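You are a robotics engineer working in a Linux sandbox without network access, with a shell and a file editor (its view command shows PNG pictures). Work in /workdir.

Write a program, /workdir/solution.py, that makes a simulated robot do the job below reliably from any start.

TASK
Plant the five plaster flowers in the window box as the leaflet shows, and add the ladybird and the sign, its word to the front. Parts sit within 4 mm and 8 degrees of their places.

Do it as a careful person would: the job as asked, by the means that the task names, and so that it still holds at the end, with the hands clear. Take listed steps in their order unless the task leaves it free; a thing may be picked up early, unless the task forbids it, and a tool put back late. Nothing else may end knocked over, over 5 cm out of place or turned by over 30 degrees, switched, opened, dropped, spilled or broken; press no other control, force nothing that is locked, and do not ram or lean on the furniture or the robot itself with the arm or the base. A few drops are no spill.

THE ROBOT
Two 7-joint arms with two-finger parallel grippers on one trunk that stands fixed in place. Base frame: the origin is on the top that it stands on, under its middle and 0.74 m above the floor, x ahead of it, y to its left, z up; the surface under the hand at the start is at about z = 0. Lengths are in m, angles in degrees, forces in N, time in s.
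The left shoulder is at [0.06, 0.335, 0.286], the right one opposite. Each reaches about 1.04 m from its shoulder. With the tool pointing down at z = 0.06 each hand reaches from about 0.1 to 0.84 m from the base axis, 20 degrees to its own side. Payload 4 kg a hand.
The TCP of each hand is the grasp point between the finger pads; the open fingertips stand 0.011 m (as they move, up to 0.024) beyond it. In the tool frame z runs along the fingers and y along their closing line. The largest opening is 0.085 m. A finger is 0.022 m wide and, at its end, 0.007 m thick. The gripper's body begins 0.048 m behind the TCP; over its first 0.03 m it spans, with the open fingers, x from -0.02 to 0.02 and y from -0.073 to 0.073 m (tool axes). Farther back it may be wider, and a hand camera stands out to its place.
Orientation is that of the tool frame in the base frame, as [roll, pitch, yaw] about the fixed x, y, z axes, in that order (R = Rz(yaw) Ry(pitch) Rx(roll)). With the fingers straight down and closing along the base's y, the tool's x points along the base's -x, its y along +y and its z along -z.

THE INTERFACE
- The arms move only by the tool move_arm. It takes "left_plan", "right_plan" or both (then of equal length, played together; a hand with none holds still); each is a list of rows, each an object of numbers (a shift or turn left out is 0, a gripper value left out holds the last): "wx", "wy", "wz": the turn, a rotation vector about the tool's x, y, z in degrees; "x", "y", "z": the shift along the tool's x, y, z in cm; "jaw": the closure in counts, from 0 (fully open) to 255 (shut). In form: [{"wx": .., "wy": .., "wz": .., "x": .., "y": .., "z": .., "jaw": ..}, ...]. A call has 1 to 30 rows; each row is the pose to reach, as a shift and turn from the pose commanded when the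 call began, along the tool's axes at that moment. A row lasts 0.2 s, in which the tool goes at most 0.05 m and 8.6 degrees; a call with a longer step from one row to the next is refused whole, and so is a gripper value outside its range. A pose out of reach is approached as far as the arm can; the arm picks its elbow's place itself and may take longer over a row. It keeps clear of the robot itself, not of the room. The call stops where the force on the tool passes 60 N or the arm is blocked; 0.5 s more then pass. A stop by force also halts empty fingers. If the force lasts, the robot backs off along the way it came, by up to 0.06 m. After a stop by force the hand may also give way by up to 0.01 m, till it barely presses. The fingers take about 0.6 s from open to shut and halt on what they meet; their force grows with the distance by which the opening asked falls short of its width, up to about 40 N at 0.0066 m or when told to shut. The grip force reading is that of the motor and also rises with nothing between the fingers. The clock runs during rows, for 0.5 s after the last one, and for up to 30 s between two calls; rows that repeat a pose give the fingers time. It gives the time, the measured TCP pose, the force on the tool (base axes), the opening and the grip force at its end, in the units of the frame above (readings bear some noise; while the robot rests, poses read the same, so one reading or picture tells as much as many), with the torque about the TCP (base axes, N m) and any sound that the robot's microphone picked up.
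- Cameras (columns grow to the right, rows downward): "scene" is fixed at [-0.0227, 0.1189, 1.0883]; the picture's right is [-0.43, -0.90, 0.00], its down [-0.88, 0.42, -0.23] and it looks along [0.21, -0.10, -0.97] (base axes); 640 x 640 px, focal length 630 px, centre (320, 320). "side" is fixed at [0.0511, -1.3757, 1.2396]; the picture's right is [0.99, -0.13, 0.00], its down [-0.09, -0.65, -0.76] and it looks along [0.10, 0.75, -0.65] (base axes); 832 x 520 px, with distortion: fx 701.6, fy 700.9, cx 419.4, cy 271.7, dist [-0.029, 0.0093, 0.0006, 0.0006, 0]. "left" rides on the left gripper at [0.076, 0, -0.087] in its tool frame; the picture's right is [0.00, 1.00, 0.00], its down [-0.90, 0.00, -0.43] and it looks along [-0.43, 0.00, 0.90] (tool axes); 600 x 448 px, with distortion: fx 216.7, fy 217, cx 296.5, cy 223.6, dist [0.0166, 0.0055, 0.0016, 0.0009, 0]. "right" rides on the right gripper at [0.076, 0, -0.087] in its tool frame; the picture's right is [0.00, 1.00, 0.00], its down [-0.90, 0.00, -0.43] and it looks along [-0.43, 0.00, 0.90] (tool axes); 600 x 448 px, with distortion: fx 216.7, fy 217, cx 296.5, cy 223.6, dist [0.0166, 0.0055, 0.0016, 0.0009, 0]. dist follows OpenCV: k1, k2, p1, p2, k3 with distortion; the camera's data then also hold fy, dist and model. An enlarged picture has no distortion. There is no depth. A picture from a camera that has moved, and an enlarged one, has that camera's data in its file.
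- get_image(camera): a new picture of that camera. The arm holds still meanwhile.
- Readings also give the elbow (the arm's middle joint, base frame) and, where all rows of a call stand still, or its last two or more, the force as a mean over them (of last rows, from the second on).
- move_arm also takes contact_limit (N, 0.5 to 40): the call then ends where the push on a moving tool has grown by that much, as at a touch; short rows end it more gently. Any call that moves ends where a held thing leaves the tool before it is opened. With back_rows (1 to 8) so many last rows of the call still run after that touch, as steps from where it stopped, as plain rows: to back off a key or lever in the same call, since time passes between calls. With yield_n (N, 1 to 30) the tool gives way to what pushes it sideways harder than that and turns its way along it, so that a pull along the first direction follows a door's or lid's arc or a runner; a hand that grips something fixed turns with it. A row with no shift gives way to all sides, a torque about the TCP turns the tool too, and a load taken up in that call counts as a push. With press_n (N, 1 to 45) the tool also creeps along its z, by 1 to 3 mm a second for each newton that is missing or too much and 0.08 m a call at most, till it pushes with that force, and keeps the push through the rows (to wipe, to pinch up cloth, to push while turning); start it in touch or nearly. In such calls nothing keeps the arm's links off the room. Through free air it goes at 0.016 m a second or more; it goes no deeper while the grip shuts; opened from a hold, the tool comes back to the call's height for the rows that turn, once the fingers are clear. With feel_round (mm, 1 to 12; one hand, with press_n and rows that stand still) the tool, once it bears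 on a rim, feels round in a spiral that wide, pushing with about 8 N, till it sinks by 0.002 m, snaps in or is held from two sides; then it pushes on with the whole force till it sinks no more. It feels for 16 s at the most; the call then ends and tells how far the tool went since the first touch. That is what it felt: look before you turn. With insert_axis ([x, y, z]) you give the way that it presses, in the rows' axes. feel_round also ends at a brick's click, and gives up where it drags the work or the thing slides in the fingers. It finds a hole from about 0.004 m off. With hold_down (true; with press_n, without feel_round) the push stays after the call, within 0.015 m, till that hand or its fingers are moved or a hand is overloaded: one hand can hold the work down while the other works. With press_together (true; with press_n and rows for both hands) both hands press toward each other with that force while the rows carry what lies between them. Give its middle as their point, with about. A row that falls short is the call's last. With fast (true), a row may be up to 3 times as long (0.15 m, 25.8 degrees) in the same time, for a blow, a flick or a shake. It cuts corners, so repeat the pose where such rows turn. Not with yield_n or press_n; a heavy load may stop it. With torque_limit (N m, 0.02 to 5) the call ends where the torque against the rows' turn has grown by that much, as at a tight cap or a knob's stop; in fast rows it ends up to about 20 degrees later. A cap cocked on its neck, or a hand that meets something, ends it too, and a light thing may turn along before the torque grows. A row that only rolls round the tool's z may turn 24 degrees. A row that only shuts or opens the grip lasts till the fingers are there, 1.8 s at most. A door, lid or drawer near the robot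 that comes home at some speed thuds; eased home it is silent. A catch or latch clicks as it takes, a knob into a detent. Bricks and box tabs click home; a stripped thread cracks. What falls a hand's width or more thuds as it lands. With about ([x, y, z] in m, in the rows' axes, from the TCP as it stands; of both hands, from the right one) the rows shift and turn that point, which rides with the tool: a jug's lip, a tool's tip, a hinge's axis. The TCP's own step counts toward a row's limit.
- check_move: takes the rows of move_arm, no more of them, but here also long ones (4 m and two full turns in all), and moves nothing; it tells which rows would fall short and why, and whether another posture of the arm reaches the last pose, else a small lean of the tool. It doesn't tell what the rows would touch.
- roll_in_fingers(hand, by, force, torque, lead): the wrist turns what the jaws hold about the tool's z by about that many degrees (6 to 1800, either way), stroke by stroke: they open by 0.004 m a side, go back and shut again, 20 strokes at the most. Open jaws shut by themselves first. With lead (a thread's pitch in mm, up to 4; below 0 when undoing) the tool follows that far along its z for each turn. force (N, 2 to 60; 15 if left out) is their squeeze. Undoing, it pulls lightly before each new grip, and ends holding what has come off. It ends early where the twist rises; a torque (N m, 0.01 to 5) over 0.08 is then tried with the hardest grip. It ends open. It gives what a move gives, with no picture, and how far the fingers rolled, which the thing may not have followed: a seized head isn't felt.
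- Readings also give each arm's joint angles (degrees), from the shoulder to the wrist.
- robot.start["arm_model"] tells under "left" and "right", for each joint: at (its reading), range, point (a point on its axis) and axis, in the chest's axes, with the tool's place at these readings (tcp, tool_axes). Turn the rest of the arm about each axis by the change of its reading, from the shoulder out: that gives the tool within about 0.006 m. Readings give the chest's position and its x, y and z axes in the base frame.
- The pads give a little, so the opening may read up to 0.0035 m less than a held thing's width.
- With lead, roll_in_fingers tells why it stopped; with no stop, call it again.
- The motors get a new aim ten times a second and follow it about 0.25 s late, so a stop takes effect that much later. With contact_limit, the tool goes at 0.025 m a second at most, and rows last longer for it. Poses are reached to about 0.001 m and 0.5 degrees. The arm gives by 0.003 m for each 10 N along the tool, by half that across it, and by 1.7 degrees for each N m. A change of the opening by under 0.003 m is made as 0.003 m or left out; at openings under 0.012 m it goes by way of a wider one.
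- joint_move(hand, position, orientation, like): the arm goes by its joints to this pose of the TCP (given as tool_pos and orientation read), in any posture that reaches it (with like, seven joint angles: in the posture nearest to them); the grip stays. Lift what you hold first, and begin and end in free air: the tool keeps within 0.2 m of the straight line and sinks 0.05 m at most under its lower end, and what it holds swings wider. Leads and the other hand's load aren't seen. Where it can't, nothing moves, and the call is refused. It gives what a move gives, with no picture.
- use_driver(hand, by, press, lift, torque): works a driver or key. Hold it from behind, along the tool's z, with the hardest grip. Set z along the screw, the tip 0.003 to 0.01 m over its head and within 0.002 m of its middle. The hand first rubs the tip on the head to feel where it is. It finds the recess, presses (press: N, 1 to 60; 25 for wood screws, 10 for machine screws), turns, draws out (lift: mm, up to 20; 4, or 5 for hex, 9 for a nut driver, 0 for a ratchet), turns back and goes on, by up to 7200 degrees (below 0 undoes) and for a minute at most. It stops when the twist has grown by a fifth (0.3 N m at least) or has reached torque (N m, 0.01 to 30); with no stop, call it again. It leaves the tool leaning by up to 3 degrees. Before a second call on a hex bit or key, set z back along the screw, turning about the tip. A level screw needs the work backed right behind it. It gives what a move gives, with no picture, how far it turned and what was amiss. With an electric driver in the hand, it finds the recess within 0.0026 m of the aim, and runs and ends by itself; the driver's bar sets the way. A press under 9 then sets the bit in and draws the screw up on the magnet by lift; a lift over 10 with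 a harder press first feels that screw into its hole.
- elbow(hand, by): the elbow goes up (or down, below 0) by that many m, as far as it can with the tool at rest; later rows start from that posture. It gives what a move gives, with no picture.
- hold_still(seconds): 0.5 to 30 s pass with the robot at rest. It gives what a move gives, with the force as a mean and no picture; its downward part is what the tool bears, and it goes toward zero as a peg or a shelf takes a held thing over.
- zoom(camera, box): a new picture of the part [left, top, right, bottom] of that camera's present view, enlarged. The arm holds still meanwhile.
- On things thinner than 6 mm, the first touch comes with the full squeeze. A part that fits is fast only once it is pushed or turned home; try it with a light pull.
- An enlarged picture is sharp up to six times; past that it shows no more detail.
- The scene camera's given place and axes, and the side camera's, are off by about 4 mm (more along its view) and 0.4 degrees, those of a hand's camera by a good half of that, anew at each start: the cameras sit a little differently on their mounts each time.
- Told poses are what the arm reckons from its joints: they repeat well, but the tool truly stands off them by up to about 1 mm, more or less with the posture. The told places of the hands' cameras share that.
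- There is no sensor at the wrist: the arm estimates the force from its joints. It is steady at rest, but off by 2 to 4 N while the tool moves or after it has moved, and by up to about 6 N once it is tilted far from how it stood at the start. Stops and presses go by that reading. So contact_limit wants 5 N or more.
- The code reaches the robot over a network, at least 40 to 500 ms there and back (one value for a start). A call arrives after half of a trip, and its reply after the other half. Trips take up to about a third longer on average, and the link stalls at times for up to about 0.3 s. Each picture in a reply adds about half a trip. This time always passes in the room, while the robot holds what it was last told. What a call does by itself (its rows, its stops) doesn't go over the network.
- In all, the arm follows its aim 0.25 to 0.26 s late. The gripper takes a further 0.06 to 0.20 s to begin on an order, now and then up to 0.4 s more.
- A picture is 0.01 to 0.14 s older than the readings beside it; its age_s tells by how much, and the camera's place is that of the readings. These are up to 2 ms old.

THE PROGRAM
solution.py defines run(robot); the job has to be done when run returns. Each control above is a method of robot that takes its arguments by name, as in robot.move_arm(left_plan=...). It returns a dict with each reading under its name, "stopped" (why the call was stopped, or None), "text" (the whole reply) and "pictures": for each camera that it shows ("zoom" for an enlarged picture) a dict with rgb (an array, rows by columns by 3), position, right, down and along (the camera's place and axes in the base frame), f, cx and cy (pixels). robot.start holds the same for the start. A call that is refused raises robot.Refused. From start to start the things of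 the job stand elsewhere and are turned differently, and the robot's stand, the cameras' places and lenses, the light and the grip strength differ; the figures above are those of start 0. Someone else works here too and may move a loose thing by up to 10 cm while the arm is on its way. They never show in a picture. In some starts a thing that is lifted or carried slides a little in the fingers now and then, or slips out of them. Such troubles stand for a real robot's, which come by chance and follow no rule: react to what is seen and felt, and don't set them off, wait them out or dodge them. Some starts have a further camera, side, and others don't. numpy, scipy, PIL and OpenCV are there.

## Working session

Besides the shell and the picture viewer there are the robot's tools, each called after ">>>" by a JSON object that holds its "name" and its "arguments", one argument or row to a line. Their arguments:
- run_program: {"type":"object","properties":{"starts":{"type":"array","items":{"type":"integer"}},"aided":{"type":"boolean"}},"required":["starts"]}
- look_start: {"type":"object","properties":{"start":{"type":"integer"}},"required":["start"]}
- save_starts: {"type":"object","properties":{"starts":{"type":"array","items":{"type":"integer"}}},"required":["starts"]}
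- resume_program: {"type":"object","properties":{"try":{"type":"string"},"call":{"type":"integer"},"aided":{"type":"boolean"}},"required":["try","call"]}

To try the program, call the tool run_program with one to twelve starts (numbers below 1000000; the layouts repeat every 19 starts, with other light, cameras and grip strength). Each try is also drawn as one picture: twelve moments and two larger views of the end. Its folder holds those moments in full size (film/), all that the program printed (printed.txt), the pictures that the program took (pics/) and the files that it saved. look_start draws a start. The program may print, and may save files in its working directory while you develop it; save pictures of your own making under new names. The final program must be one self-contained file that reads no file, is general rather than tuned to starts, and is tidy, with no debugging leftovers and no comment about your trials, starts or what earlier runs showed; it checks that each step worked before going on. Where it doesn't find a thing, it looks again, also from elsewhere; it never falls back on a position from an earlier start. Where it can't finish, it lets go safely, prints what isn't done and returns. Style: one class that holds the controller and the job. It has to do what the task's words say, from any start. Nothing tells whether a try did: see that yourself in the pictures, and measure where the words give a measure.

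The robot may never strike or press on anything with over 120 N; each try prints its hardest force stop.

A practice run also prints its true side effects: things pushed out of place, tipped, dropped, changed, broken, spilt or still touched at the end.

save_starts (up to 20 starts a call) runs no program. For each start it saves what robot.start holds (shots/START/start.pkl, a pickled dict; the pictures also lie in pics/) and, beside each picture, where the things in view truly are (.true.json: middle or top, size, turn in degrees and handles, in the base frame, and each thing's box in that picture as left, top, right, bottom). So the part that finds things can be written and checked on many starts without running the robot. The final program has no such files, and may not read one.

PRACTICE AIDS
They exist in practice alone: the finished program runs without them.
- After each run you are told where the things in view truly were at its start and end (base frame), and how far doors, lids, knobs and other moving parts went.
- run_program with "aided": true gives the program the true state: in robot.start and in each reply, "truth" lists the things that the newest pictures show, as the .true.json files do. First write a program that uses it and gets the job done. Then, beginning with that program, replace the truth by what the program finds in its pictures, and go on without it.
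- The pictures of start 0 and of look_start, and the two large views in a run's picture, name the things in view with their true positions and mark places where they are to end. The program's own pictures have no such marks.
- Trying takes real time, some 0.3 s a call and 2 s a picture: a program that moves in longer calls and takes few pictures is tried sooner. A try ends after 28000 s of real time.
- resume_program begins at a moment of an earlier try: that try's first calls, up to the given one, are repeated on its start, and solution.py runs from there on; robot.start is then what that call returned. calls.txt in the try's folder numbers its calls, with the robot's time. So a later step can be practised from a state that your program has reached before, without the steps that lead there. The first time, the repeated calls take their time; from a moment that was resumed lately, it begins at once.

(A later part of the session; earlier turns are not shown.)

```bash
cd /workdir && sed -n 1,330p src/e_job.py
```

```text
# ---------------------------------------------------------------- the controller and the job

class WindowBox:
    """Drives both arms through the leaflet. A step that fails raises RuntimeError and is tried again."""

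    def __init__(self, robot):
        self.robot = robot
        self.note(robot.start)
        self.aims = dict(self.tools)
        pictures = robot.start['pictures']
        self.gains = {camera: white_balance(picture['rgb']) for camera, picture in pictures.items()}
        self.mounts = {camera: np.eye(4) for camera in pictures}
        self.views = {camera: make_view(picture, self.gains[camera], np.eye(4)) for camera, picture in pictures.items()}
        self.fixed = [camera for camera in pictures if camera not in HANDS]
        self.lenses = {hand: inv(self.tools[hand]) @ self.views[hand].told for hand in HANDS}
        self.models = {hand: arm_model(robot.start, hand) for hand in HANDS}
        self.walls = table_ends(self.views.values())
        self.steps = leaflet()
        self.planter = SimpleNamespace(name='planter', shape=PLANTER, colour='soil', pose=np.eye(4))
        self.rack = SimpleNamespace(name='rack', shape=RACK, colour='wood', pose=np.eye(4))
        self.parts = [SimpleNamespace(kind=kind, pose=bay, on=self.rack, bay=bay, detour=6) for kind, bay in BAYS]
        self.parts += [SimpleNamespace(kind=kind, pose=None, on=None, bay=None, detour=6)
                       for kind in [LADYBIRD, YELLOW, BUD, ROSE, STAR, PINK] + 5 * [LEAF]]
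        self.others = np.zeros((0, 3))
        self.hand, self.held, self.grip = 'right', None, None
        self.parked = dict.fromkeys(HANDS, False)

    # ------------------------------------------------------------ moving

    def note(self, reply):
        self.state = reply
        self.tools = {hand: frame(*reply[hand + '_tool_pos'], *reply[hand + '_orientation'][::-1]) for hand in HANDS}

    def angles(self, hand):
        return np.array(self.state[hand + '_joint angles'], float)

    def boxes(self, hand):
        return self.grip.boxes if self.held and hand == self.hand else hand_boxes(self.state[hand + '_width'])

    def play(self, hand, poses, **options):
        """Run the tool through poses, one a row. Returns why it was stopped, if it was."""
        self.parked[hand] = False
        for first in range(0, len(poses), 20):
            part = list(poses[first:first + 20])
            changes = [gap(self.aims[hand], pose) for pose in part + part[-1:]]
            rows = [dict(zip(('x', 'y', 'z', 'wx', 'wy', 'wz'), map(float, np.r_[100 * change[:3], change[3:] / DEG])))
                    for change in changes]
            self.note(self.robot.move_arm(**{hand + '_plan': rows}, **options))
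            self.arrived(hand, part[-1])
            if self.state['stopped']:
                return self.state['stopped']
        return None

    def arrived(self, hand, goal):
        """Keep track of the commanded pose, from which the next rows count, and make sure that the load is still there."""
        tool = self.tools[hand]
        aim = goal if close(tool, goal, np.inf, 1.2) else tool
        self.aims[hand] = frame(*tool[:3, 3] - aim[:3, 3]) @ aim if self.state['stopped'] or not close(tool, aim, 0.002, 2) else aim
        if self.held and self.state[self.hand + '_width'] < self.grip.width - 0.005:
            self.held.pose, self.held = None, None
            raise RuntimeError('it has left the fingers')

    def settle(self, hand, goal, point):
        """Shift the tool sideways till a point that rides with it stands where the goal has it."""
        for _ in range(2):
            miss = (carry(self.tools[hand], point) - carry(goal, point))[:2]
            if norm(miss) > 0.5 * MM:
                self.aims[hand] = frame(*miss) @ goal
                self.play(hand, [goal])

    def move(self, hand, *goals, step=0.03, **options):
        """Go through goals in straight lines, and make sure that the tool got there."""
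        corners = [self.aims[hand], *goals]
        stopped = self.play(hand, [pose for start, end in zip(corners, goals) for pose in line(start, end, step)], **options)
        if stopped or not close(self.tools[hand], goals[-1], 0.004, 2):
            raise RuntimeError(f'the {hand} hand did not get there ({stopped})')

    def jaws(self, hand, width):
        counts = int(np.clip(round((0.0852 - width) / 0.000334), 0, 255))
        self.note(self.robot.move_arm(**{hand + '_plan': [{'jaw': counts}]}))

    def travel(self, hand, goal, posture):
        """Rise, and swing to a pose by the joints, as high as it takes to pass everything."""
        boxes, model, around = self.boxes(hand), self.models[hand], self.surroundings(hand, arm=self.angles(other(hand)))
        ways = []
        for lift in (0, 0.04, 0.08, 0.12, 0.16):
            ends = np.array([raised(at_cruise(self.aims[hand], boxes), lift), raised(goal, lift)])
            angles, costs = follow(model, [self.angles(hand), posture], ends)
            path = np.linspace(*angles, 3 + int(np.ptp(angles, axis=0).max() / 6))[1:-1]
            tight = [self.tightness(hand, pose, boxes, around, each) for pose, each in zip(chain(model, path)[0], path)]
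            ways.append((min(max(tight), 50) + 100 * np.isinf(costs[1]) + 5 * lift, ends, angles[1]))
            if ways[-1][0] < 1:
                break
        _, (start, end), posture = min(ways, key=lambda way: way[0])
        if not close(self.tools[hand], start, 0.005, 1):
            self.move(hand, start)
        self.parked[hand] = False
        self.note(self.robot.joint_move(
            hand=hand, position=end[:3, 3].tolist(), like=posture.tolist(),
            orientation=Rotation.from_matrix(end[:3, :3]).as_euler('xyz', degrees=True).tolist()))
        self.arrived(hand, end)
        if self.state['stopped']:
            raise RuntimeError(f'the {hand} arm was stopped ({self.state["stopped"]})')
        if end[2, 3] > goal[2, 3] + 0.005:
            self.move(hand, goal)

    def parking(self, hand):
        """The pose and the posture in which an arm waits, drawn in and off to its side."""
        side = -0.2 if hand == 'right' else min(0.2, self.walls[1] - 0.47)
        pose = frame(*self.models[hand].point[0, :2] + [np.sqrt(0.28 ** 2 - side ** 2), side], 0.36, roll=180)
        return pose, upright_posture(self.models[hand], pose[None])[0][0]

    def park(self, hand):
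        if not self.parked[hand]:
            self.travel(hand, *self.parking(hand))
            self.parked[hand] = True

    def visit(self, hand, x, y, yaw):
        """Hold a hand over a spot, to look from there. Tells whether it could."""
        boxes, model = self.boxes(hand), self.models[hand]
        pose = at_cruise(frame(x, y, 0.24, yaw, roll=180), boxes)
        (posture,), (cost,) = upright_posture(model, pose[None])
        if cost + self.tightness(hand, pose, boxes, self.surroundings(hand), posture) > 6:
            return False
        self.park(other(hand))
        self.travel(hand, pose, posture)
        return True

    def approach(self, route):
        """Go to where a route's end is looked at from."""
        self.park(other(route.hand))
        if not close(self.tools[route.hand], route.near, 0.02, 15):
            self.travel(route.hand, route.high, route.postures[0])
        self.move(route.hand, route.near, step=0.02)

    def withdraw(self, route):
        aim = self.aims[route.hand]
        self.move(route.hand, raised(aim, max(0, route.entry[2, 3] - aim[2, 3])), step=0.012)
        self.move(route.hand, route.near)

    # ------------------------------------------------------------ planning

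    def surroundings(self, hand, without=(), arm=None):
        """What a hand has to keep clear of, as balls: known things, tall things, and whatever else is there."""
        skins = [carry(thing.pose, thing.shape.skin) for thing in (self.planter, self.rack)] + [POST.skin]
        skins += [carry(part.pose, part.kind.shape.skin) for part in self.parts
                  if part.pose is not None and not any(part is spared for spared in (self.held, *without))]
        base = self.models[hand].point[0] * [1, 1, 0]
        tall = np.vstack([balls([0, 0, 0.1], [-0.15, 0, 0.7], 0.03, 30),
                          balls(base * [1, -1, 1], base * [1, -1, 1] + 0.3 * UP, 0.06, 12),
                          arm_balls(self.models[other(hand)], self.parking(other(hand))[1] if arm is None else arm)])
        known = np.vstack([np.pad(np.vstack(skins), ((0, 0), (0, 1))), tall, balls(base, base + 0.3 * UP, 0.055, 15)])
        return SimpleNamespace(known=known, tall=tall, others=np.pad(self.others, ((0, 0), (0, 1))))

    def tightness(self, hand, tool, boxes, around, posture):
        """What it costs that hand and arm come near things: 0 with room to spare, inf where they would touch."""
        arm = arm_balls(self.models[hand], posture)[:16]
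        least = min(clearance(tool, boxes, around.known), 0.01 - farthest(tool, boxes[1:len(HAND)], -UP),
                    (cdist(arm[:, :3], around.tall[:, :3]) - arm[:, 3:] - around.tall[:, 3]).min(),
                    *[wall - 0.005 - max(farthest(tool, boxes, way), (arm[:, :3] @ way + arm[:, 3]).max())
                      for wall, way in zip(self.walls, np.eye(3))])
        cost = sum(4 * (1 - room / 0.02) ** 2 for room in (least, clearance(tool, boxes, around.others)))
        return cost if least > 0.002 else np.inf

    def routes(self, hand, choices, places, depth, part=None, host=None):
        """The ways in which a hand can reach a part at one of the places, with one of the grips in choices."""
        found = [make_route(hand, grip, place, depth, host) for grip in choices for place in places]
        around = self.surroundings(hand, (part, host))
        for stop in ('high', 'near', 'low'):
            if not found:
                break
            goals = np.array([getattr(route, stop) for route in found])
            if stop == 'high':
                postures, costs = upright_posture(self.models[hand], goals)
                costs += abs(postures - self.angles(hand)).max(1) / 900
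            else:
                postures, costs = follow(self.models[hand], [route.postures[-1] for route in found], goals)
            for route, posture, cost in zip(found, postures, costs):
                route.postures.append(posture)
                route.cost, route.around = route.cost + cost, around
            found = [route for route in found if route.cost < np.inf]
        return found

    def crowding(self, route):
        """What the tightest spot of a route costs."""
        if route.crowding is None:
            (high, near, low), loaded = route.postures, route.grip.boxes
            bare, end = loaded[:len(HAND)], raised(route.low, early_release(route))
            route.crowding = 30 * (end[2, 3] - route.low[2, 3])
            worst = 0
            for tool, boxes, posture in [(end, bare, low), (route.entry, bare, low), (halfway(end, route.entry), bare, low),
                                         (route.near, loaded, near), (halfway(route.entry, route.near), loaded, near),
                                         (halfway(route.near, route.high), loaded, near), (route.high, loaded, high)]:
                if worst < np.inf:
                    worst = max(worst, self.tightness(route.hand, tool, boxes, route.around, posture))
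            route.crowding += worst
        return route.crowding

    def cheapest(self, plans):
        """The least cost among plans, each an extra cost and some routes, and the first route of that plan."""
        least, best = np.inf, None
        for cost, routes in sorted(((extra + sum(route.cost for route in routes), routes) for extra, routes in plans),
                                   key=lambda plan: plan[0]):
            if cost >= least:
                break
            for route in routes:
                cost += self.crowding(route) if cost < least else 0
            if cost < least:
                least, best = cost, routes[0]
        return least, best

    def goal(self, step):
        """Where a step's part belongs now."""
        return step.host.part.pose @ inv(step.host.place) @ step.place if step.host else self.planter.pose @ step.place

    def choose(self, step):
        """The part for a step and the route to pick it up by, such that it can be planted, or else put aside first."""
        choices, plans = grips(step.kind), []
        parts = [part for part in self.parts if part.kind is step.kind and part.pose is not None
                 and not any(part is done.part for done in self.steps)]
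        for hand in HANDS:
            ends = self.routes(hand, choices, alike(step.kind, self.goal(step)), step.depth, *parts[:1] if len(parts) == 1 else [None],
                               host=step.host and step.host.part)
            for part in parts:
                depth = step.depth if part.on is self.planter else 0.03 if part.on else 0.005
                for pick in self.routes(hand, choices, alike(step.kind, part.pose), depth, part,
                                        step.host.part if step.host and part.on is self.planter else None):
                    pick.part, extra = part, pick.grip.cost + 0.3 * (hand != self.hand)
                    plans += [(extra, [pick, end]) for end in ends if end.grip is pick.grip] + [(extra + part.detour, [pick])]
        route = self.cheapest(plans)[1]
        if route is None:
            raise RuntimeError('it is out of reach' if parts else 'it is nowhere to be seen')
        return route

    # ------------------------------------------------------------ looking

    def look(self, camera, points=None):
        """A new picture, enlarged round these points if there are any."""
        if points is None:
            picture = self.robot.get_image(camera=camera)['pictures'][camera]
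        else:
            wide = self.views[camera]
            told = self.tools[camera] @ self.lenses[camera] if camera in HANDS else wide.told
            spots = pixels(wide, carry(inv(told @ self.mounts[camera]), points))
            half = np.clip(np.ptp(spots, axis=0) / 2 + 4, wide.size / 14, wide.size / 2 - 1)
            middle = np.clip((spots.min(0) + spots.max(0)) / 2, half, wide.size - half)
            picture = self.robot.zoom(camera=camera, box=[int(edge) for edge in np.r_[middle - half, middle + half]])['pictures']['zoom']
        view = make_view(picture, self.gains[camera], self.mounts[camera])
        if points is None:
            self.views[camera] = view
        if camera in HANDS:
            self.tools[camera] = view.told @ inv(self.lenses[camera])
        return view

    def tour(self):
        """Bring the cameras to ever new places, and name the one that is ready each time."""
        if not self.parked[self.hand]:
            yield from [self.hand, *self.fixed]
        for hand in (self.hand, other(self.hand)):
            self.park(hand)
        yield from self.fixed
        for hand, x, y, yaws in LOOKOUTS:
            for yaw in yaws:
                if self.visit(hand, x, y, yaw):
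                    yield hand

    def riders(self, thing):
        return [part for part in self.parts if part.on is thing]

    def shift(self, thing, pose):
        """Take the planter or the rack to be at a new pose, with all that is on it."""
        change, thing.pose = pose @ inv(thing.pose), pose
        for part in self.riders(thing):
            part.pose = change @ part.pose

    def assembly(self, thing):
        """The planter or the rack with all that is on it, and the colours to know it by."""
        pieces = [piece for part in sorted(self.riders(thing), key=lambda part: part.pose[2, 3] * (part.kind.fold < 24))
                  for piece in moved(part.kind.shown, inv(thing.pose) @ part.pose)]
        materials = [material for material, _ in [*thing.shape.pieces, *pieces]]
        return solid(*thing.shape.pieces, *pieces), [thing.colour] + [colour for colour in ('green', 'ring') if colour in materials][:1]

    def spot(self, thing, views):
        """Look for the planter or the rack all over these pictures. Tells whether it was found."""
        (shape, colours), least = self.assembly(thing), 0.7
        best = None
        for view in views:
            for middle, _ in patches(view, thing.colour, thing.shape.skin[:, 2].max(), 0.006, 0.07):
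                pose, cover, share = recognise(view, shape, colours, frame(*middle[:2]), range(0, 360, 8), 0.07)
                score = (cover + share / 2) * in_sight(view, shape, pose) ** 0.25
                if score > least:
                    least, best = score, pose
            if least > 0.95:
                break
        if best is not None:
            self.shift(thing, best)
        return best is not None

    def find(self, thing):
        if not any(self.spot(thing, [self.look(camera)]) for camera in self.tour()):
            raise RuntimeError(f'the {thing.name} is nowhere to be seen')

    def planter_stands(self, hand):
        """Whether the planter is still where it was."""
        before = self.planter.pose
        pose, share = fit(self.look(hand), self.assembly(self.planter)[0], ['soil'], before, [0.003, 0.003, 0, 0, 0, 0.02], 3 * MM)
        if share < 0.3 and self.spot(self.planter, (self.look(camera) for camera in self.fixed)):
            return close(before, self.planter.pose, 0.008, 3)
        return True

    def calibrate(self, hand):
        """Fit a hand camera's mount and the planter's pose to pictures of the rings from all round. Returns the pictures."""
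        for _ in range(3):
            base, start = self.models[hand].point[0], self.planter.pose
            way = carry(start, [0, 0.022, 0])[:2] - base[:2]
            x, y = base[:2] + way * np.clip(norm(way), 0.28, 0.6) / norm(way)
            yaws = np.arctan2(way[1], way[0]) / DEG + np.array([-135, -45, 45, 135])
            yaws = yaws[::-1] if self.angles(hand)[6] * self.models[hand].axis[0, 2] > 0 else yaws
            views = [self.look(hand) for yaw in yaws if self.visit(hand, x, y, yaw)]
            if len(views) > 2:
                start = max((recognise(view, PLANTER, ['soil', 'ring'], start, [0], 0.02) for view in views), key=lambda found: found[2])[0]
                change, shares = refine(
                    [(view, PLANTER, 'ring') for view in views],
                    lambda values: [inv(view.told @ nudge(values[:6])) @ start @ nudge(values[6:]) for view in views],
                    [0.003] * 3 + [0.005] * 3 + [0.005, 0.005, 0, 0.001, 0.001, 0.02], 6 * MM)
                if sorted(shares)[-3] > 0.35:
                    self.mounts[hand] = nudge(change[:6])
                    self.shift(self.planter, start @ nudge(change[6:] * [1, 1, 0, 0, 0, 1]))
                    for view in views:
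                        view.pose = view.told @ self.mounts[hand]
```

```bash
cd /workdir && sed -n 330,700p src/e_job.py
```

```text
                        view.pose = view.told @ self.mounts[hand]
                    return views
            self.find(self.planter)
        raise RuntimeError(f'the {hand} camera does not make out the planter')

    def missing(self):
        return [part for part in self.parts if part.pose is None]

    def scan(self, camera):
        """Take a closer look at every patch of a missing part's colour that isn't a known thing."""
        view = self.look(camera)
        for colour in sorted({part.kind.colour for part in self.missing()}):
            for middle, table in sorted(patches(view, colour, 0.012, 2e-4, 25e-4), key=lambda patch: -patch[1]):
                kinds = {part.kind.name: part for part in self.missing() if part.kind.colour == colour}
                if not kinds or table < 0.2 or any(
                        cdist([project(view, middle)], project(view, carry(part.pose, part.kind.shape.skin))).min()
                        < 0.018 * view.focal / norm(middle - view.pose[:3, 3])
                        for part in self.parts if part.pose is not None and part.kind.colour == colour):
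                    continue
                closer = self.look(camera, middle + 0.045 * CORNERS * [1, 1, 0.3])
                for part in kinds.values():
                    pose, cover, share = recognise(closer, part.kind.shape, [colour], frame(*middle[:2]), turns(part.kind), 0.015)
                    if cover > 0.72 and share > 0.65:
                        part.pose = pose
                        self.others = self.others[norm(self.others[:, :2] - pose[:2, 3], axis=1) > 0.045]
                        break

    def search(self):
        """Look for the missing parts, from ever more places, till all are found."""
        for camera in self.tour():
            self.scan(camera)
            if not self.missing():
                return

    def survey(self):
        """Calibrate the cameras, find all the things of the job, and map what else stands about."""
        for thing in (self.planter, self.rack):
            if not self.spot(thing, self.views.values()):
                self.find(thing)
        views = self.calibrate('left') + self.calibrate('right')
        self.park('right')
        for camera in self.fixed:
            view = self.look(camera)
            seen, _, share = recognise(view, PLANTER, ['soil', 'ring'], self.planter.pose, [0], 0.02)
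            if share > 0.5:
                self.mounts[camera] = inv(view.told) @ self.planter.pose @ inv(seen) @ view.told
                view.pose = view.told @ self.mounts[camera]
            views.insert(0, view)
        self.spot(self.rack, views)
        self.map_others(views)
        self.search()
        self.map_others(views + [self.views[hand] for hand in HANDS])

    def map_others(self, views):
        known = [carry(part.pose, part.kind.shape.skin) for part in self.parts if part.pose is not None]
        known += [carry(thing.pose, thing.shape.skin * [share, share, 1])
                  for thing in (self.planter, self.rack) for share in np.linspace(0, 1, 9)]
        known += [POST.skin * share for share in (0.4, 1, 1.4)]
        known += [carry(frame(*model.point[0]), POST.pieces[0][1][0] * share) for model in self.models.values() for share in (0.2, 0.7, 1.2)]
        self.others = other_things(views, np.vstack(known))

    def measure(self, part, hand):
        """Measure a part from close by, and tell whether it is there."""
        kind, before = part.kind, part.pose
        view = self.look(hand, carry(before, kind.shape.middle + (np.ptp(kind.shape.skin, axis=0) / 2 + [0.02, 0.02, 0]) * CORNERS))
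        pose, cover, share = recognise(view, kind.shown, [kind.colour], before, turns(kind), 0.008 if part.on else 0.02)
        if kind.fold == 24:
            pose, share = fit(view, kind.shown, ['green'], pose, [0.001, 0.001, 0, 0.015, 0.015, 0], 2 * MM)
        if share < (0.4 if kind is SIGN else 0.55):
            return False
        if kind is SIGN and part.on is self.rack and faces_away(view, pose):
            part.pose = pose @ frame(yaw=180)
        else:
            part.pose = nearest(alike(kind, pose), before)
        return True

    def measure_load(self, view):
        """Measure how the held part sits in the fingers."""
        kind, tool = self.held.kind, self.tools[self.hand]
        pose = tool @ inv(self.grip.pose)
        pads = tool @ frame(z=carry(inv(self.grip.pose), [0, 0, kind.pivot])[2])
        sure = [0.0008, 0.0005, 0.0003, 0.005, 0.008, 0.03]
        best, share = fit(view, kind.shape, [kind.colour], pose, sure, 2.5 * MM, pads)
        if share < 0.6 or not close(pose, best, 0.002, 3):
            swings = np.arange(-8, 9) * (2.5 if kind.fold == 24 else 5)
            tries = [overlap(view, kind.shape, [kind.colour], pads @ frame(pitch=swing) @ inv(pads) @ pose, 0.012) for swing in swings]
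            for _, start in sorted(tries, key=lambda found: -found[0])[:3] + [(0, best)]:
                found = fit(view, kind.shape, [kind.colour], start, [0.006, 0.002, 0.006, 0.03, 0.1, 0.1], 3 * MM, pads)
                best, share = max((best, share), found, key=lambda found: found[1])
        if share < 0.35:
            raise RuntimeError('it cannot be made out in the fingers')
        self.grip = make_grip(kind, inv(best) @ tool, self.grip.width)

    def measure_place(self, view, step):
        """Where a step's part has to go, from a picture of that place; None if the place isn't there."""
        if step.host:
            host = step.host.part
            leaves = [done.part for done in self.steps if done.host is step.host and done.part]
            shape = solid(*host.kind.shown.pieces, *[piece for leaf in leaves for piece in moved(LEAF.shape, inv(host.pose) @ leaf.pose)])
            pose = overlap(view, shape, ['green'], host.pose, 0.006)[1]
            pose, share = fit(view, shape, ['green'], pose, [0.002, 0.002, 0, 0.012, 0.012, 0.04 * len(leaves)], 3 * MM)
            if share < 0.5:
                return None
            for part in leaves + [host]:
                part.pose = pose @ inv(host.pose) @ part.pose
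            host.pose = pose @ frame(yaw=heading(self.planter.pose) - heading(pose))
            return self.goal(step)
        shape, colours = self.assembly(self.planter)[0], ['soil', 'ring']
        pose = overlap(view, shape, colours, self.planter.pose, 0.008)[1]
        pose, share = fit(view, shape, colours, pose, [0.003, 0.003, 0.0007, 0.002, 0.002, 0.02], 4 * MM, pose @ step.place)
        if share < 0.4:
            return None
        self.shift(self.planter, frame(*pose[:2, 3], 0, heading(pose)))
        if step.kind is LADYBIRD:
            peg, share = fit(view, PEG, ['white'], pose @ step.place, [0.002, 0.002, 0, 0, 0, 0], 3 * MM)
            return peg if share > 0.4 else None
        return pose @ step.place

    # ------------------------------------------------------------ the job

    def fetch(self, step):
        """Pick up a part for a step."""
        route = self.choose(step)
        part, hand, before = route.part, route.hand, route.part.pose
        self.approach(route)
        self.hand = hand
        if not self.measure(part, hand):
            if part.on:
                self.find(part.on)
            if not part.on or close(before, part.pose, 0.004, 3):
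                part.pose, part.on = None, None
                self.search()
            raise RuntimeError('it is not where it was')
        if not close(before, part.pose, 0.008, 10):
            raise RuntimeError('it lies otherwise than was thought')
        route = make_route(hand, route.grip, part.pose @ inv(before) @ route.place, route.depth, route.host)
        self.jaws(hand, route.grip.width + SPARE)
        stopped = self.play(hand, line(self.aims[hand], route.entry, 0.03) + line(route.entry, route.low, 0.004), contact_limit=10)
        if not stopped:
            self.jaws(hand, 0)
        width = self.state[hand + '_width']
        if stopped or not -0.0045 < width - route.grip.width < 0.004:
            self.jaws(hand, route.grip.width + SPARE)
            self.withdraw(route)
            raise RuntimeError('the fingers did not get hold of it')
        off = gap(route.low, self.tools[hand]) * [1, 0, 1, 0, 1, 0]
        self.held, self.grip, part.on = part, make_grip(part.kind, route.grip.pose @ nudge(off), width), None
        self.withdraw(route)

    def height(self, route):
        """How far the tool has yet to go to the end of a route."""
        return (self.tools[route.hand][:3, 3] - route.low[:3, 3]) @ route.way

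    def feel(self, route):
        """Press lightly along a route, and feel round for the hole."""
        hand, aim = route.hand, self.aims[route.hand]
        self.note(self.robot.move_arm(**{hand + '_plan': [{'z': 0.0}] * 2}, press_n=9, feel_round=4,
                                      insert_axis=(-route.way @ aim[:3, :3]).tolist()))
        self.arrived(hand, frame(*self.tools[hand][:3, 3] - aim[:3, 3]) @ aim)

    def lower(self, route):
        """Feel the held part down a route, and tell whether it got to the end."""
        hand, early = route.hand, early_release(route)
        if self.play(hand, line(self.aims[hand], route.entry, 0.03), contact_limit=8):
            return False
        self.settle(hand, route.entry, inv(route.grip.pose)[:3, 3])
        felt, end = False, early or -0.012
        for _ in range(4):
            heights = [self.height(route)]
            while heights[-1] > end or len(heights) < 2:
                heights.append(max(heights[-1] - (0.004 if early + 0.008 < heights[-1] < route.depth - 0.003 else 0.002), end))
            self.play(hand, [frame(*route.way * (height - heights[0])) @ self.aims[hand] for height in heights[1:]], contact_limit=9)
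            if self.height(route) < early + 0.0025:
                return self.height(route) > -0.003
            if self.height(route) > route.depth - 0.004:
                if felt:
                    break
                self.feel(route)
                felt = True
        return False

    def let_go(self, route, on):
        part, self.held = self.held, None
        part.pose, part.on = route.place, on
        self.jaws(route.hand, self.grip.width + SPARE)
        self.withdraw(route)

    def plant(self, step):
        """Put the held part in its place, and check it there."""
        part, hand, host = self.held, self.hand, step.host and step.host.part
        ends = self.routes(hand, [self.grip], alike(part.kind, self.goal(step)), step.depth, host=host)
        cost, route = self.cheapest((0, [end]) for end in ends)
        if cost > part.detour + 1:
            return self.put_aside()
        self.approach(route)
        load = carry(self.tools[hand] @ inv(self.grip.pose), part.kind.shape.skin)
        view = self.look(hand, np.vstack([load + corner for corner in 0.008 * CORNERS]
                                         + [carry(self.goal(step), [0.04, 0.04, step.depth] * CORNERS.clip([-1, -1, 0]))]))
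        self.measure_load(view)
        goal = self.measure_place(view, step)
        if goal is None:
            self.find(self.planter)
            raise RuntimeError('its place is not where it was')
        planned, route = route, make_route(hand, self.grip, nearest(alike(part.kind, goal), route.place), step.depth, host)
        if not close(planned.low, route.low, 0.012, 8):
            raise RuntimeError('it has to come in otherwise than was thought')
        if not (self.lower(route) and self.planter_stands(hand)):
            self.withdraw(route)
            raise RuntimeError('it did not go in')
        self.let_go(route, self.planter)
        part.pose = goal
        if not self.measure(part, hand):
            part.pose, part.on = None, None
            self.search()
            raise RuntimeError('it did not stay in its place')
        if not close(goal, part.pose, 0.003, 5):
            raise RuntimeError('it does not sit right')
        step.part = part

    def put_aside(self):
        """Set the held part down: in its bay of the rack, or on a free spot that both hands reach well."""
        part, hand = self.held, self.hand
        part.detour *= 5
        if part.bay is not None:
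            places, depth = alike(part.kind, self.rack.pose @ part.bay), 0.035 - part.bay[2, 3]
        else:
            spots = GRID[::3, ::3, 0].reshape(-1, 3)
            spots = spots[(norm(spots[:, :2] - [0.3, 0], axis=1) < 0.3) & (spots[:, 0] > 0.12)]
            around = self.surroundings(hand)
            room = cKDTree(np.vstack([around.known, around.others])[:, :2]).query(spots[:, :2])[0]
            for thing in (self.planter, self.rack):
                room[(abs(carry(inv(thing.pose), spots)) < thing.shape.skin.max(0)).all(1)] = 0
            liking = np.minimum(room, 0.085) - 0.1 * norm(spots[:, :2] - [0.3, 0], axis=1)
            places, depth = [frame(*spot, yaw) for spot in spots[np.argsort(-liking)[:8]] for yaw in range(0, 360, 30)], 0.005
        route = self.cheapest((0, [end]) for end in self.routes(hand, [self.grip], places, depth))[1]
        if route is None:
            raise RuntimeError('there is nowhere to put it down')
        self.approach(route)
        self.lower(route)
        self.let_go(route, None if part.bay is None else self.rack)

    def carry_out(self, step):
        for _ in range(5):
            try:
                if not self.held:
                    if any(part.kind is step.kind for part in self.missing()):
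                        self.search()
                    self.fetch(step)
                self.plant(step)
            except (RuntimeError, self.robot.Refused) as trouble:
                print(f'{step.kind.name}: {trouble}')
            if step.part:
                return
        if self.held:
            self.put_aside()

    def run(self):
        try:
            self.survey()
            for step in self.steps:
                if not step.host or step.host.part:
                    self.carry_out(step)
            for hand in (self.hand, other(self.hand)):
                self.park(hand)
        except (RuntimeError, self.robot.Refused) as trouble:
            print(f'Stopped: {trouble}')
        undone = [step.kind.name for step in self.steps if not step.part]
        print('Not in place: ' + ', '.join(undone) if undone else 'The window box is planted.')


def run(robot):
    WindowBox(robot).run()
```

```bash
cd /workdir && cat off.py build.py lg.sh e6.py; ls runs | tail -30; ls runs/017_start6 | head -80
```

```text
import pickle,numpy as np,cv2,os
exec(open('src/a_base.py').read()); exec(open('src/b_shapes.py').read()); exec(open('src/c_vision.py').read()); exec(open('src/d_arm.py').read())
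np.set_printoptions(precision=3,suppress=True,linewidth=170)
from grid import grid
def load(run): return pickle.load(open(f'runs/{run}/log.pkl','rb'))
def start(i): return pickle.load(open(f'shots/{i}/start.pkl','rb'))
def gains(i,h): return white_balance(start(i)['pictures'][h]['rgb'])
def toolpose(st,h): return frame(*st[h+'_tool_pos'],*st[h+'_orientation'][::-1])
def overlay(view,items,scale=1):
    im=view.rgb[...,::-1].copy()
    im=cv2.resize(im,None,fx=scale,fy=scale,interpolation=cv2.INTER_CUBIC)
    for shape,T,col in items:
        sp,n,_=border(view,shape,inv(view.pose)@T,col)
        for p in (sp+.5)*scale-.5: cv2.circle(im,tuple(np.int32(p*16)),12,(255,0,255) if col not in('pink','purple','red') else (0,255,255),-1,cv2.LINE_AA,4)
    return im
def ortho(view,T,size,res):
    X,Y=np.meshgrid(np.arange(-size[0]/2,size[0]/2,res)+res/2,-(np.arange(-size[1]/2,size[1]/2,res)+res/2))
    return sample(view.rgb,project(view,carry(T,np.stack([X,Y,0*X],-1))))[...,::-1].copy()
def ticks(im,size,res,step):
    for a in np.arange(-int(size[0]/2/step),int(size[0]/2/step)+1)*step:
        x=int(round((a+size[0]/2)/res-.5)); im[:,x:x+1]=im[:,x:x+1]//2+np.uint8([127,127,0]); cv2.putText(im,f'{a*1e3:.0f}',(x+2,12),0,0.35,(255,255,0))
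    for a in np.arange(-int(size[1]/2/step),int(size[1]/2/step)+1)*step:
        y=int(round((size[1]/2-a)/res-.5)); im[y:y+1]=im[y:y+1]//2+np.uint8([127,127,0]); cv2.putText(im,f'{a*1e3:.0f}',(2,y-2),0,0.35,(255,255,0))
    return im
import json
from PIL import Image
def pic(run,name):
    d=json.load(open(f'runs/{run}/pics/{name}.json')); d['rgb']=np.array(Image.open(f'runs/{run}/pics/{name}.png').convert('RGB')); return d
import sys,glob
src=''.join(open(f).read() for f in sorted(glob.glob('/workdir/src/[a-e]_*.py')))
if 'dev' in sys.argv: src+='\n\n'+open('/workdir/src/z_dev.py').read()
for a in sys.argv[1:]:
    if a.endswith('.py'): src+='\n\n'+open(a).read()
open('/workdir/solution.py','w').write(src)
print(len(src.splitlines()),'lines')
#!/bin/bash
# usage: lg.sh run [pattern]
f=$(ls -d /workdir/runs/$1*)/log.txt
if [ -z "$2" ]; then grep -E "=====|LOWER|\*\*|done|REFUSED|ROUND|Error|cpu" $f | sed 's/ q \[[^]]*\]//; s/  */ /g' | cut -c1-${W:-200}
else grep -E "$2" $f | sed 's/ q \[[^]]*\]//; s/  */ /g' | cut -c1-${W:-200}; fi
import numpy as np, cv2
from scipy.spatial.transform import Rotation as R
np.set_printoptions(precision=1, suppress=True, linewidth=200)
H='left'
def pose(r):
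    p=np.eye(4); p[:3,:3]=R.from_euler('xyz',r[H+'_orientation'],degrees=True).as_matrix(); p[:3,3]=r[H+'_tool_pos']; return p
def gap(a,b):
    s=np.linalg.inv(a)@b; return np.r_[s[:3,3],R.from_matrix(s[:3,:3]).as_rotvec()]
def T(x=0,y=0,z=0):
    p=np.eye(4); p[:3,3]=np.array([x,y,z])*1e-3; return p
def run(robot):
    f=open('log.txt','w',buffering=1)
    r=robot.move_arm(left_plan=[{'x':0}])
    S=dict(C=pose(r),r=r)
    def show(tag):
        r=S['r']; m=pose(r); C=S['C']
        print(f'{tag:8s}', m[:3,3]*1e3,'err',(m[:3,3]-C[:3,3])*1e3,np.degrees(R.from_matrix(m[:3,:3]@C[:3,:3].T).as_rotvec()),'F',r[H+'_wrist_force'],'T',r[H+'_ft_torque'],r[H+'_width'],r[H+'_grasp_force'],r['stopped'] or '',*[l for l in r['text'].split('\n') if not l.startswith(('left','right','chest','time'))],file=f)
    def go(tag,goal,n=1,hold=1,**k):
        g=gap(S['C'],goal); rows=[dict(zip(('x','y','z','wx','wy','wz'),map(float,np.r_[g[:3]*100,np.degrees(g[3:])]*min(i+1,n)/n))) for i in range(n+hold)]
        S['r']=robot.move_arm(left_plan=rows,**k); S['C']=goal; show(tag)
    def jaw(c):
        S['r']=robot.move_arm(left_plan=[{'jaw':c}]); show('jaw')
    def to(tag,x,y,z,n=1,**k):
        go(tag,T(*(np.array([x,y,z])-pose(S['r'])[:3,3]*1e3))@S['C'],n,**k)
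    if r['time']>200:
        to('entry',387.5,34.8,182,3); to('entry',387.5,34.8,182)
        go('in',T(z=-28)@S['C'],7)
        jaw(180); go('up',T(z=50)@S['C'],2); jaw(255)
        to('over',387.5,34.8,184,2)
        for k in range(16):
            go('push',T(z=-2)@S['C'],hold=2)
            if S['r'][H+'_wrist_force'][2]>36: break
        go('up',T(z=40)@S['C'],2); jaw(180); to('down',387.5,34.8,145,4); jaw(255)
        for k in range(4): go('pull',T(z=2)@S['C'],hold=2)
    else:
        g=np.eye(4); g[:3,:3]=R.from_euler('xyz',[180,12.2,-0.6],degrees=True).as_matrix(); g[:3,3]=[.334,.0942,.084]
        go('entry',g,3); to('entry',334,94.2,84)
        for k in range(14):
            go('in',T(z=-2)@S['C'],hold=2)
            if k%3==2: robot.zoom(camera=H,box=[200,150,400,300])
            if S['r'][H+'_wrist_force'][2]>22: break
        robot.zoom(camera=H,box=[200,150,400,300])
        jaw(20); go('up',T(z=50)@S['C'],2); robot.zoom(camera=H,box=[200,100,400,250])
002_start0
003_start14
004_start6
005_start14
006_start14
007_start0
007_start1
007_start14
007_start2
007_start3
007_start4
008_start6
009_start6
010_start6
011_start6
012_start6
013_start6
014_start6
015_start6
016_start6
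017_start14
017_start6
018_start6
calls.txt
film
film.png
hover101.pkl
hover111.pkl
hover123.pkl
hover127.pkl
hover160.pkl
hover169.pkl
hover178.pkl
hover188.pkl
hover199.pkl
hover355.pkl
hover376.pkl
hover398.pkl
hover420.pkl
hover442.pkl
hover46.pkl
hover462.pkl
hover484.pkl
hover505.pkl
hover526.pkl
hover67.pkl
hover91.pkl
log.txt
ov
pics
printed.txt
solution.py
```

```bash
cd /workdir && ./lg.sh 017_start6 '=====|\*\*|place|load|loose|LOWER|done|calibr|measure' | cut -c1-220 | head -90
```

```text
 9 28.2 calibrated left 4 (2.8 -2.2 2.2 | 0.1 0.1 0.0) [365.2 35.7 0.0 y-90.6 lean0.0]
 18 59.4 calibrated right 4 (-1.1 2.0 -2.3 | 0.0 0.0 0.0) [365.0 36.4 0.0 y-90.8 lean0.0]
 34 70.2 ===== ladybird x 88 cpu 14
 37 92.4 measure ladybird True [346.2 -204.1 -0.0 y-87.1 lean0.0] (1.2 1.1 0.0 | 0.0 0.0 -0.1) [0.99, 0.99, 0.99, 0.47]
 46 108.1 loose ladybird (0.5 0.5 0.4 | -0.1 -0.8 0.7) 0.93
 46 108.1 load (0.5 0.7 -0.3 | -0.1 -0.1 -0.5) tool axes (-0.8 -0.4 -0.1 | 0.0 0.1 -0.5) [0.94]
 46 108.1 place [334.7 -51.7 40.3 y-95.2 lean0.1] planter [365.4 36.2 0.0 y-90.8 lean0.0] rel (0.6 0.6 0.3 | -0.1 0.0 -0.0) [1.0, 0.99]
 48 114.2 LOWER True off (0.4 0.2 -0.7 | 0.1 -0.1 -0.0) early 0.0
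 53 118.0 measure ladybird True [334.4 -51.6 40.3 y-95.2 lean0.1] (-0.0 -0.3 -0.0 | 0.0 0.0 0.0) [0.99, 0.98, 0.99, 0.48]
 53 118.0 done ladybird (0.4 -0.1 0.3 | -0.1 0.0 0.0)
 53 118.0 ===== sign x -60 cpu 21
 58 129.2 measure sign True [270.4 311.7 24.0 y-78.9 lean0.0] (-0.5 0.3 0.0 | 0.0 0.0 0.1) [0.88, 0.88, 0.89]
 67 145.7 loose sign (-0.7 -1.6 1.4 | 0.1 0.6 -0.1) 0.95
 67 145.7 load (-1.1 0.3 -0.2 | -0.1 0.1 -0.0) tool axes (-0.4 1.1 -0.1 | -0.1 0.1 0.0) [0.81]
 67 145.7 place [329.8 95.3 29.4 y-90.7 lean0.1] planter [365.1 34.9 0.0 y-90.7 lean0.0] rel (1.4 -0.4 0.4 | -0.0 -0.0 0.1) [1.0]
 73 173.2 LOWER True off (-1.9 1.1 0.3 | -0.4 0.1 -0.9) early 0.0
 78 177.6 measure sign True [330.2 95.3 29.4 y-91.4 lean0.1] (-0.0 0.4 0.0 | 0.0 0.0 -0.8) [0.75, 0.82, 0.77]
 78 177.6 done sign (-0.0 0.4 0.4 | -0.0 -0.0 -0.8)
 78 177.6 ===== long stem x 0 cpu 22
 82 184.2 measure long stem True [405.8 373.3 8.0 y-79.0 lean0.2] (-0.2 -0.5 0.0 | -0.2 -0.1 0.1) [0.86, 0.87]
 91 201.2 loose long stem (-2.4 -1.6 4.5 | -0.2 1.1 0.3) 0.96
 91 201.2 load (1.2 1.4 -0.1 | 0.1 -0.1 0.0) tool axes (-1.0 1.2 -0.1 | -0.1 -0.1 0.0) [0.89]
 91 201.2 place [386.3 34.5 16.1 y-91.7 lean0.0] planter [364.3 35.1 0.0 y-91.7 lean0.0] rel (0.1 -0.8 0.1 | -0.0 -0.0 -1.0) [0.84]
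 97 227.5 LOWER False off (-0.6 -0.7 22.3 | -0.1 -0.0 0.1) early 0.0
 99 229.9 ** long stem: it did not go in
 101 231.0 loose long stem (-3.6 -0.4 3.7 | -0.1 -1.9 -0.1) 0.96
 101 231.0 load (-0.1 0.0 -0.1 | -0.1 0.0 0.0) tool axes (-0.0 0.2 -0.1 | 0.1 0.0 0.0) [0.74]
 101 231.0 place [386.2 34.3 16.1 y-91.7 lean0.0] planter [364.2 34.9 0.0 y-91.7 lean0.0] rel (0.2 -0.1 0.1 | -0.0 -0.0 0.0) [0.85]
 107 257.3 LOWER False off (4.8 -0.5 20.4 | -0.2 -0.7 -0.0) early 0.0
 109 259.8 ** long stem: it did not go in
 111 260.8 loose long stem (-3.7 -0.3 4.9 | -0.4 -0.1 1.6) 0.66
 111 260.8 load (0.5 -0.2 -0.1 | -0.2 0.0 0.0) tool axes (-0.6 0.1 -0.1 | 0.2 0.0 0.0) [0.63]
 111 260.8 place [386.4 34.2 16.0 y-91.6 lean0.0] planter [364.4 34.8 0.0 y-91.6 lean0.0] rel (0.1 0.2 0.0 | -0.0 -0.0 0.0) [0.83]
 119 289.6 LOWER False off (8.1 1.9 16.2 | -0.4 -1.5 3.2) early 0.0
 121 292.3 ** long stem: it did not go in
 123 293.4 loose long stem (-2.1 -0.4 -3.8 | 0.1 2.5 -0.1) 0.34
 123 293.4 load (-38.1 0.4 5.2 | 0.1 18.0 -0.1) tool axes (-4.4 0.1 0.3 | -0.1 18.0 -0.1) [0.35, 0.95, 0.95, 0.94, 0.35]
 123 293.4 place [386.1 34.4 16.1 y-91.7 lean0.1] planter [364.1 35.0 0.0 y-91.7 lean0.0] rel (-0.1 -0.4 0.1 | -0.0 -0.1 -0.1) [0.87]
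 123 293.4 ** long stem: it has to come in otherwise than was thought
 127 299.1 loose long stem (-1.1 -0.1 1.3 | -0.1 0.1 0.1) 0.97
 127 299.1 load (-0.2 -0.1 -0.0 | -0.0 0.1 0.1) tool axes (-0.0 0.1 -0.0 | 0.0 0.1 0.1) [0.95]
 127 299.1 place [386.2 34.4 15.9 y-91.6 lean0.0] planter [364.2 35.0 0.0 y-91.6 lean0.0] rel (-0.1 0.1 -0.1 | -0.0 -0.0 0.1) [0.96]
 133 309.6 LOWER False off (0.2 0.2 18.1 | 0.1 0.3 -0.1) early 0.0
 135 312.1 ** long stem: it did not go in
 145 330.1 LOWER False off (0.5 -0.4 20.1 | 0.0 0.2 0.0) early 0.0
 148 333.9 ===== medium stem x -60 cpu 24
 151 338.2 measure medium stem True [419.1 304.7 8.0 y-78.6 lean0.2] (-0.4 -0.5 0.0 | -0.2 -0.1 0.5) [0.81, 0.83]
 160 354.1 loose medium stem (-3.0 -1.6 5.3 | -0.0 1.4 -0.3) 0.90
 160 354.1 load (-0.0 1.5 -3.8 | -0.1 -0.2 1.3) tool axes (0.4 1.6 -3.8 | 0.1 -0.2 1.3) [0.77, 0.91, 0.7, 0.9, 0.9]
 160 354.1 place [388.1 94.1 16.0 y-91.6 lean0.0] planter [364.4 34.8 0.0 y-91.6 lean0.0] rel (0.2 0.2 -0.0 | -0.0 -0.0 0.0) [0.93]
 164 369.6 ROUND l [388.4 96.1 126.5] [179.7, 0.3, -2.8] F [0.6, -0.3, 0.7] w 9.9 32.7 the left tool went since the first touch: [-0.0003, 0.0045, -0.0244] stopped in row 2 (left hand): it sank and be
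 165 370.9 LOWER False off (-0.5 2.7 -4.2 | -0.3 0.2 0.1) early 0.0
 167 373.8 ** medium stem: it did not go in
 169 374.9 loose medium stem (-3.4 0.0 1.9 | 0.1 1.1 0.6) 0.91
 169 374.9 load (-0.8 0.0 0.1 | -0.0 0.1 0.1) tool axes (0.7 0.0 0.1 | 0.0 0.1 0.1) [0.91]
 169 374.9 place [387.9 94.2 15.9 y-91.7 lean0.0] planter [364.1 34.9 0.0 y-91.7 lean0.0] rel (-0.0 -0.2 -0.1 | -0.0 -0.0 -0.1) [0.91]
 174 384.3 LOWER False off (-0.5 -1.1 19.5 | -0.3 0.3 0.3) early 0.0
 176 386.8 ** medium stem: it did not go in
 178 387.9 loose medium stem (-2.6 -0.1 2.8 | 0.0 -3.3 0.0) 0.90
 178 387.9 load (-0.1 -0.1 -0.1 | -0.0 0.1 0.0) tool axes (-0.1 -0.0 -0.1 | 0.0 0.1 0.0) [0.65]
 178 387.9 place [388.0 94.2 15.8 y-91.7 lean0.0] planter [364.1 34.9 0.0 y-91.7 lean0.0] rel (-0.0 0.1 -0.2 | -0.0 -0.0 -0.0) [0.89]
 184 398.3 LOWER False off (-0.2 -0.6 19.0 | -0.4 0.4 0.3) early 0.0
 186 400.8 ** medium stem: it did not go in
 188 401.9 loose medium stem (-2.0 -0.1 3.1 | 0.1 -6.5 0.9) 0.87
 188 401.9 load (-13.7 0.7 -0.5 | 0.2 7.4 -1.7) tool axes (-1.3 0.0 -1.5 | -0.0 7.4 -1.7) [0.52, 0.93, 0.92, 0.81, 0.87]
 188 401.9 place [387.9 94.2 16.1 y-91.8 lean0.0] planter [364.0 34.9 0.0 y-91.8 lean0.0] rel (-0.0 -0.1 0.1 | -0.0 -0.0 -0.0) [0.88]
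 195 413.6 LOWER False off (1.1 0.2 16.9 | -0.5 0.2 0.2) early 0.0
 197 416.2 ** medium stem: it did not go in
 199 417.3 loose medium stem (-0.5 -0.1 1.4 | 0.1 -2.2 -0.7) 0.98
 199 417.3 load (0.5 -0.1 -0.0 | -0.1 0.1 0.1) tool axes (-0.7 -0.0 -0.1 | 0.0 0.1 0.1) [0.74]
 199 417.3 place [388.0 94.2 15.7 y-91.6 lean0.0] planter [364.3 34.8 0.0 y-91.6 lean0.0] rel (-0.0 0.1 -0.3 | -0.0 -0.0 0.2) [0.96]
 206 429.1 LOWER False off (0.5 0.3 17.0 | -0.6 0.3 0.1) early 0.0
 208 431.5 ** medium stem: it did not go in
 216 446.2 LOWER False off (-0.0 -0.0 18.8 | 0.2 -0.2 -0.1) early 0.0
 219 449.7 ===== medium stem x 60 cpu 26
 221 451.3 measure medium stem False [419.7 304.5 8.0 y55.9 lean0.0] (0.0 0.0 0.0 | 0.0 0.0 -0.0) [0.0, 0.0]
 283 603.9 ** medium stem: it is not where it was
 346 770.8 measure medium stem True [356.8 363.8 8.0 y-77.9 lean0.2] (-0.1 -0.7 0.0 | -0.2 0.0 1.0) [0.79, 0.8]
 355 787.8 loose medium stem (-4.0 -1.5 4.8 | -0.1 1.7 1.0) 0.93
 355 787.8 load (0.4 1.4 -0.1 | 0.2 -0.0 0.0) tool axes (-0.4 1.1 -0.1 | -0.2 -0.0 0.0) [0.78]
 355 787.8 place [384.1 -25.8 16.3 y-91.8 lean0.1] planter [364.0 34.8 0.0 y-91.8 lean0.0] rel (0.1 -0.5 0.3 | -0.1 -0.0 -0.2) [0.59]
 358 798.0 ROUND l [385.7 -26.1 126.5] [179.5, 0.4, -106.9] F [-0.6, -0.5, 2.5] w 9.9 32.5 the left tool went since the first touch: [0.0017, -0.0013, -0.0239] stopped in row 2 (left hand): it sank an
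 359 799.5 LOWER True off (-0.3 2.4 -0.4 | -0.2 0.5 -0.1) early 0.0
 364 803.8 measure medium stem True [384.7 -25.1 16.3 y-92.1 lean0.4] (-0.7 0.5 0.0 | 0.1 0.4 -0.3) [0.93, 0.94]
 364 803.8 done medium stem (-0.7 0.5 0.3 | 0.1 0.4 -0.3)
 364 803.8 ===== short stem x -120 cpu 34
 367 809.0 measure short stem True [369.9 295.0 8.0 y-79.1 lean0.4] (-0.1 -1.1 0.0 | -0.1 0.4 -0.2) [0.78, 0.79]
 376 824.5 loose short stem (-3.1 -1.6 3.2 | -0.1 1.0 0.4) 0.74
 376 824.5 load (-0.5 1.4 -0.0 | 0.2 0.1 0.0) tool axes (0.3 1.2 -0.0 | -0.2 0.1 0.0) [0.7]
 376 824.5 place [390.1 154.3 16.4 y-91.6 lean0.0] planter [364.7 35.0 0.0 y-91.6 lean0.0] rel (-0.2 0.5 0.4 | -0.0 -0.0 0.1) [0.97]
```

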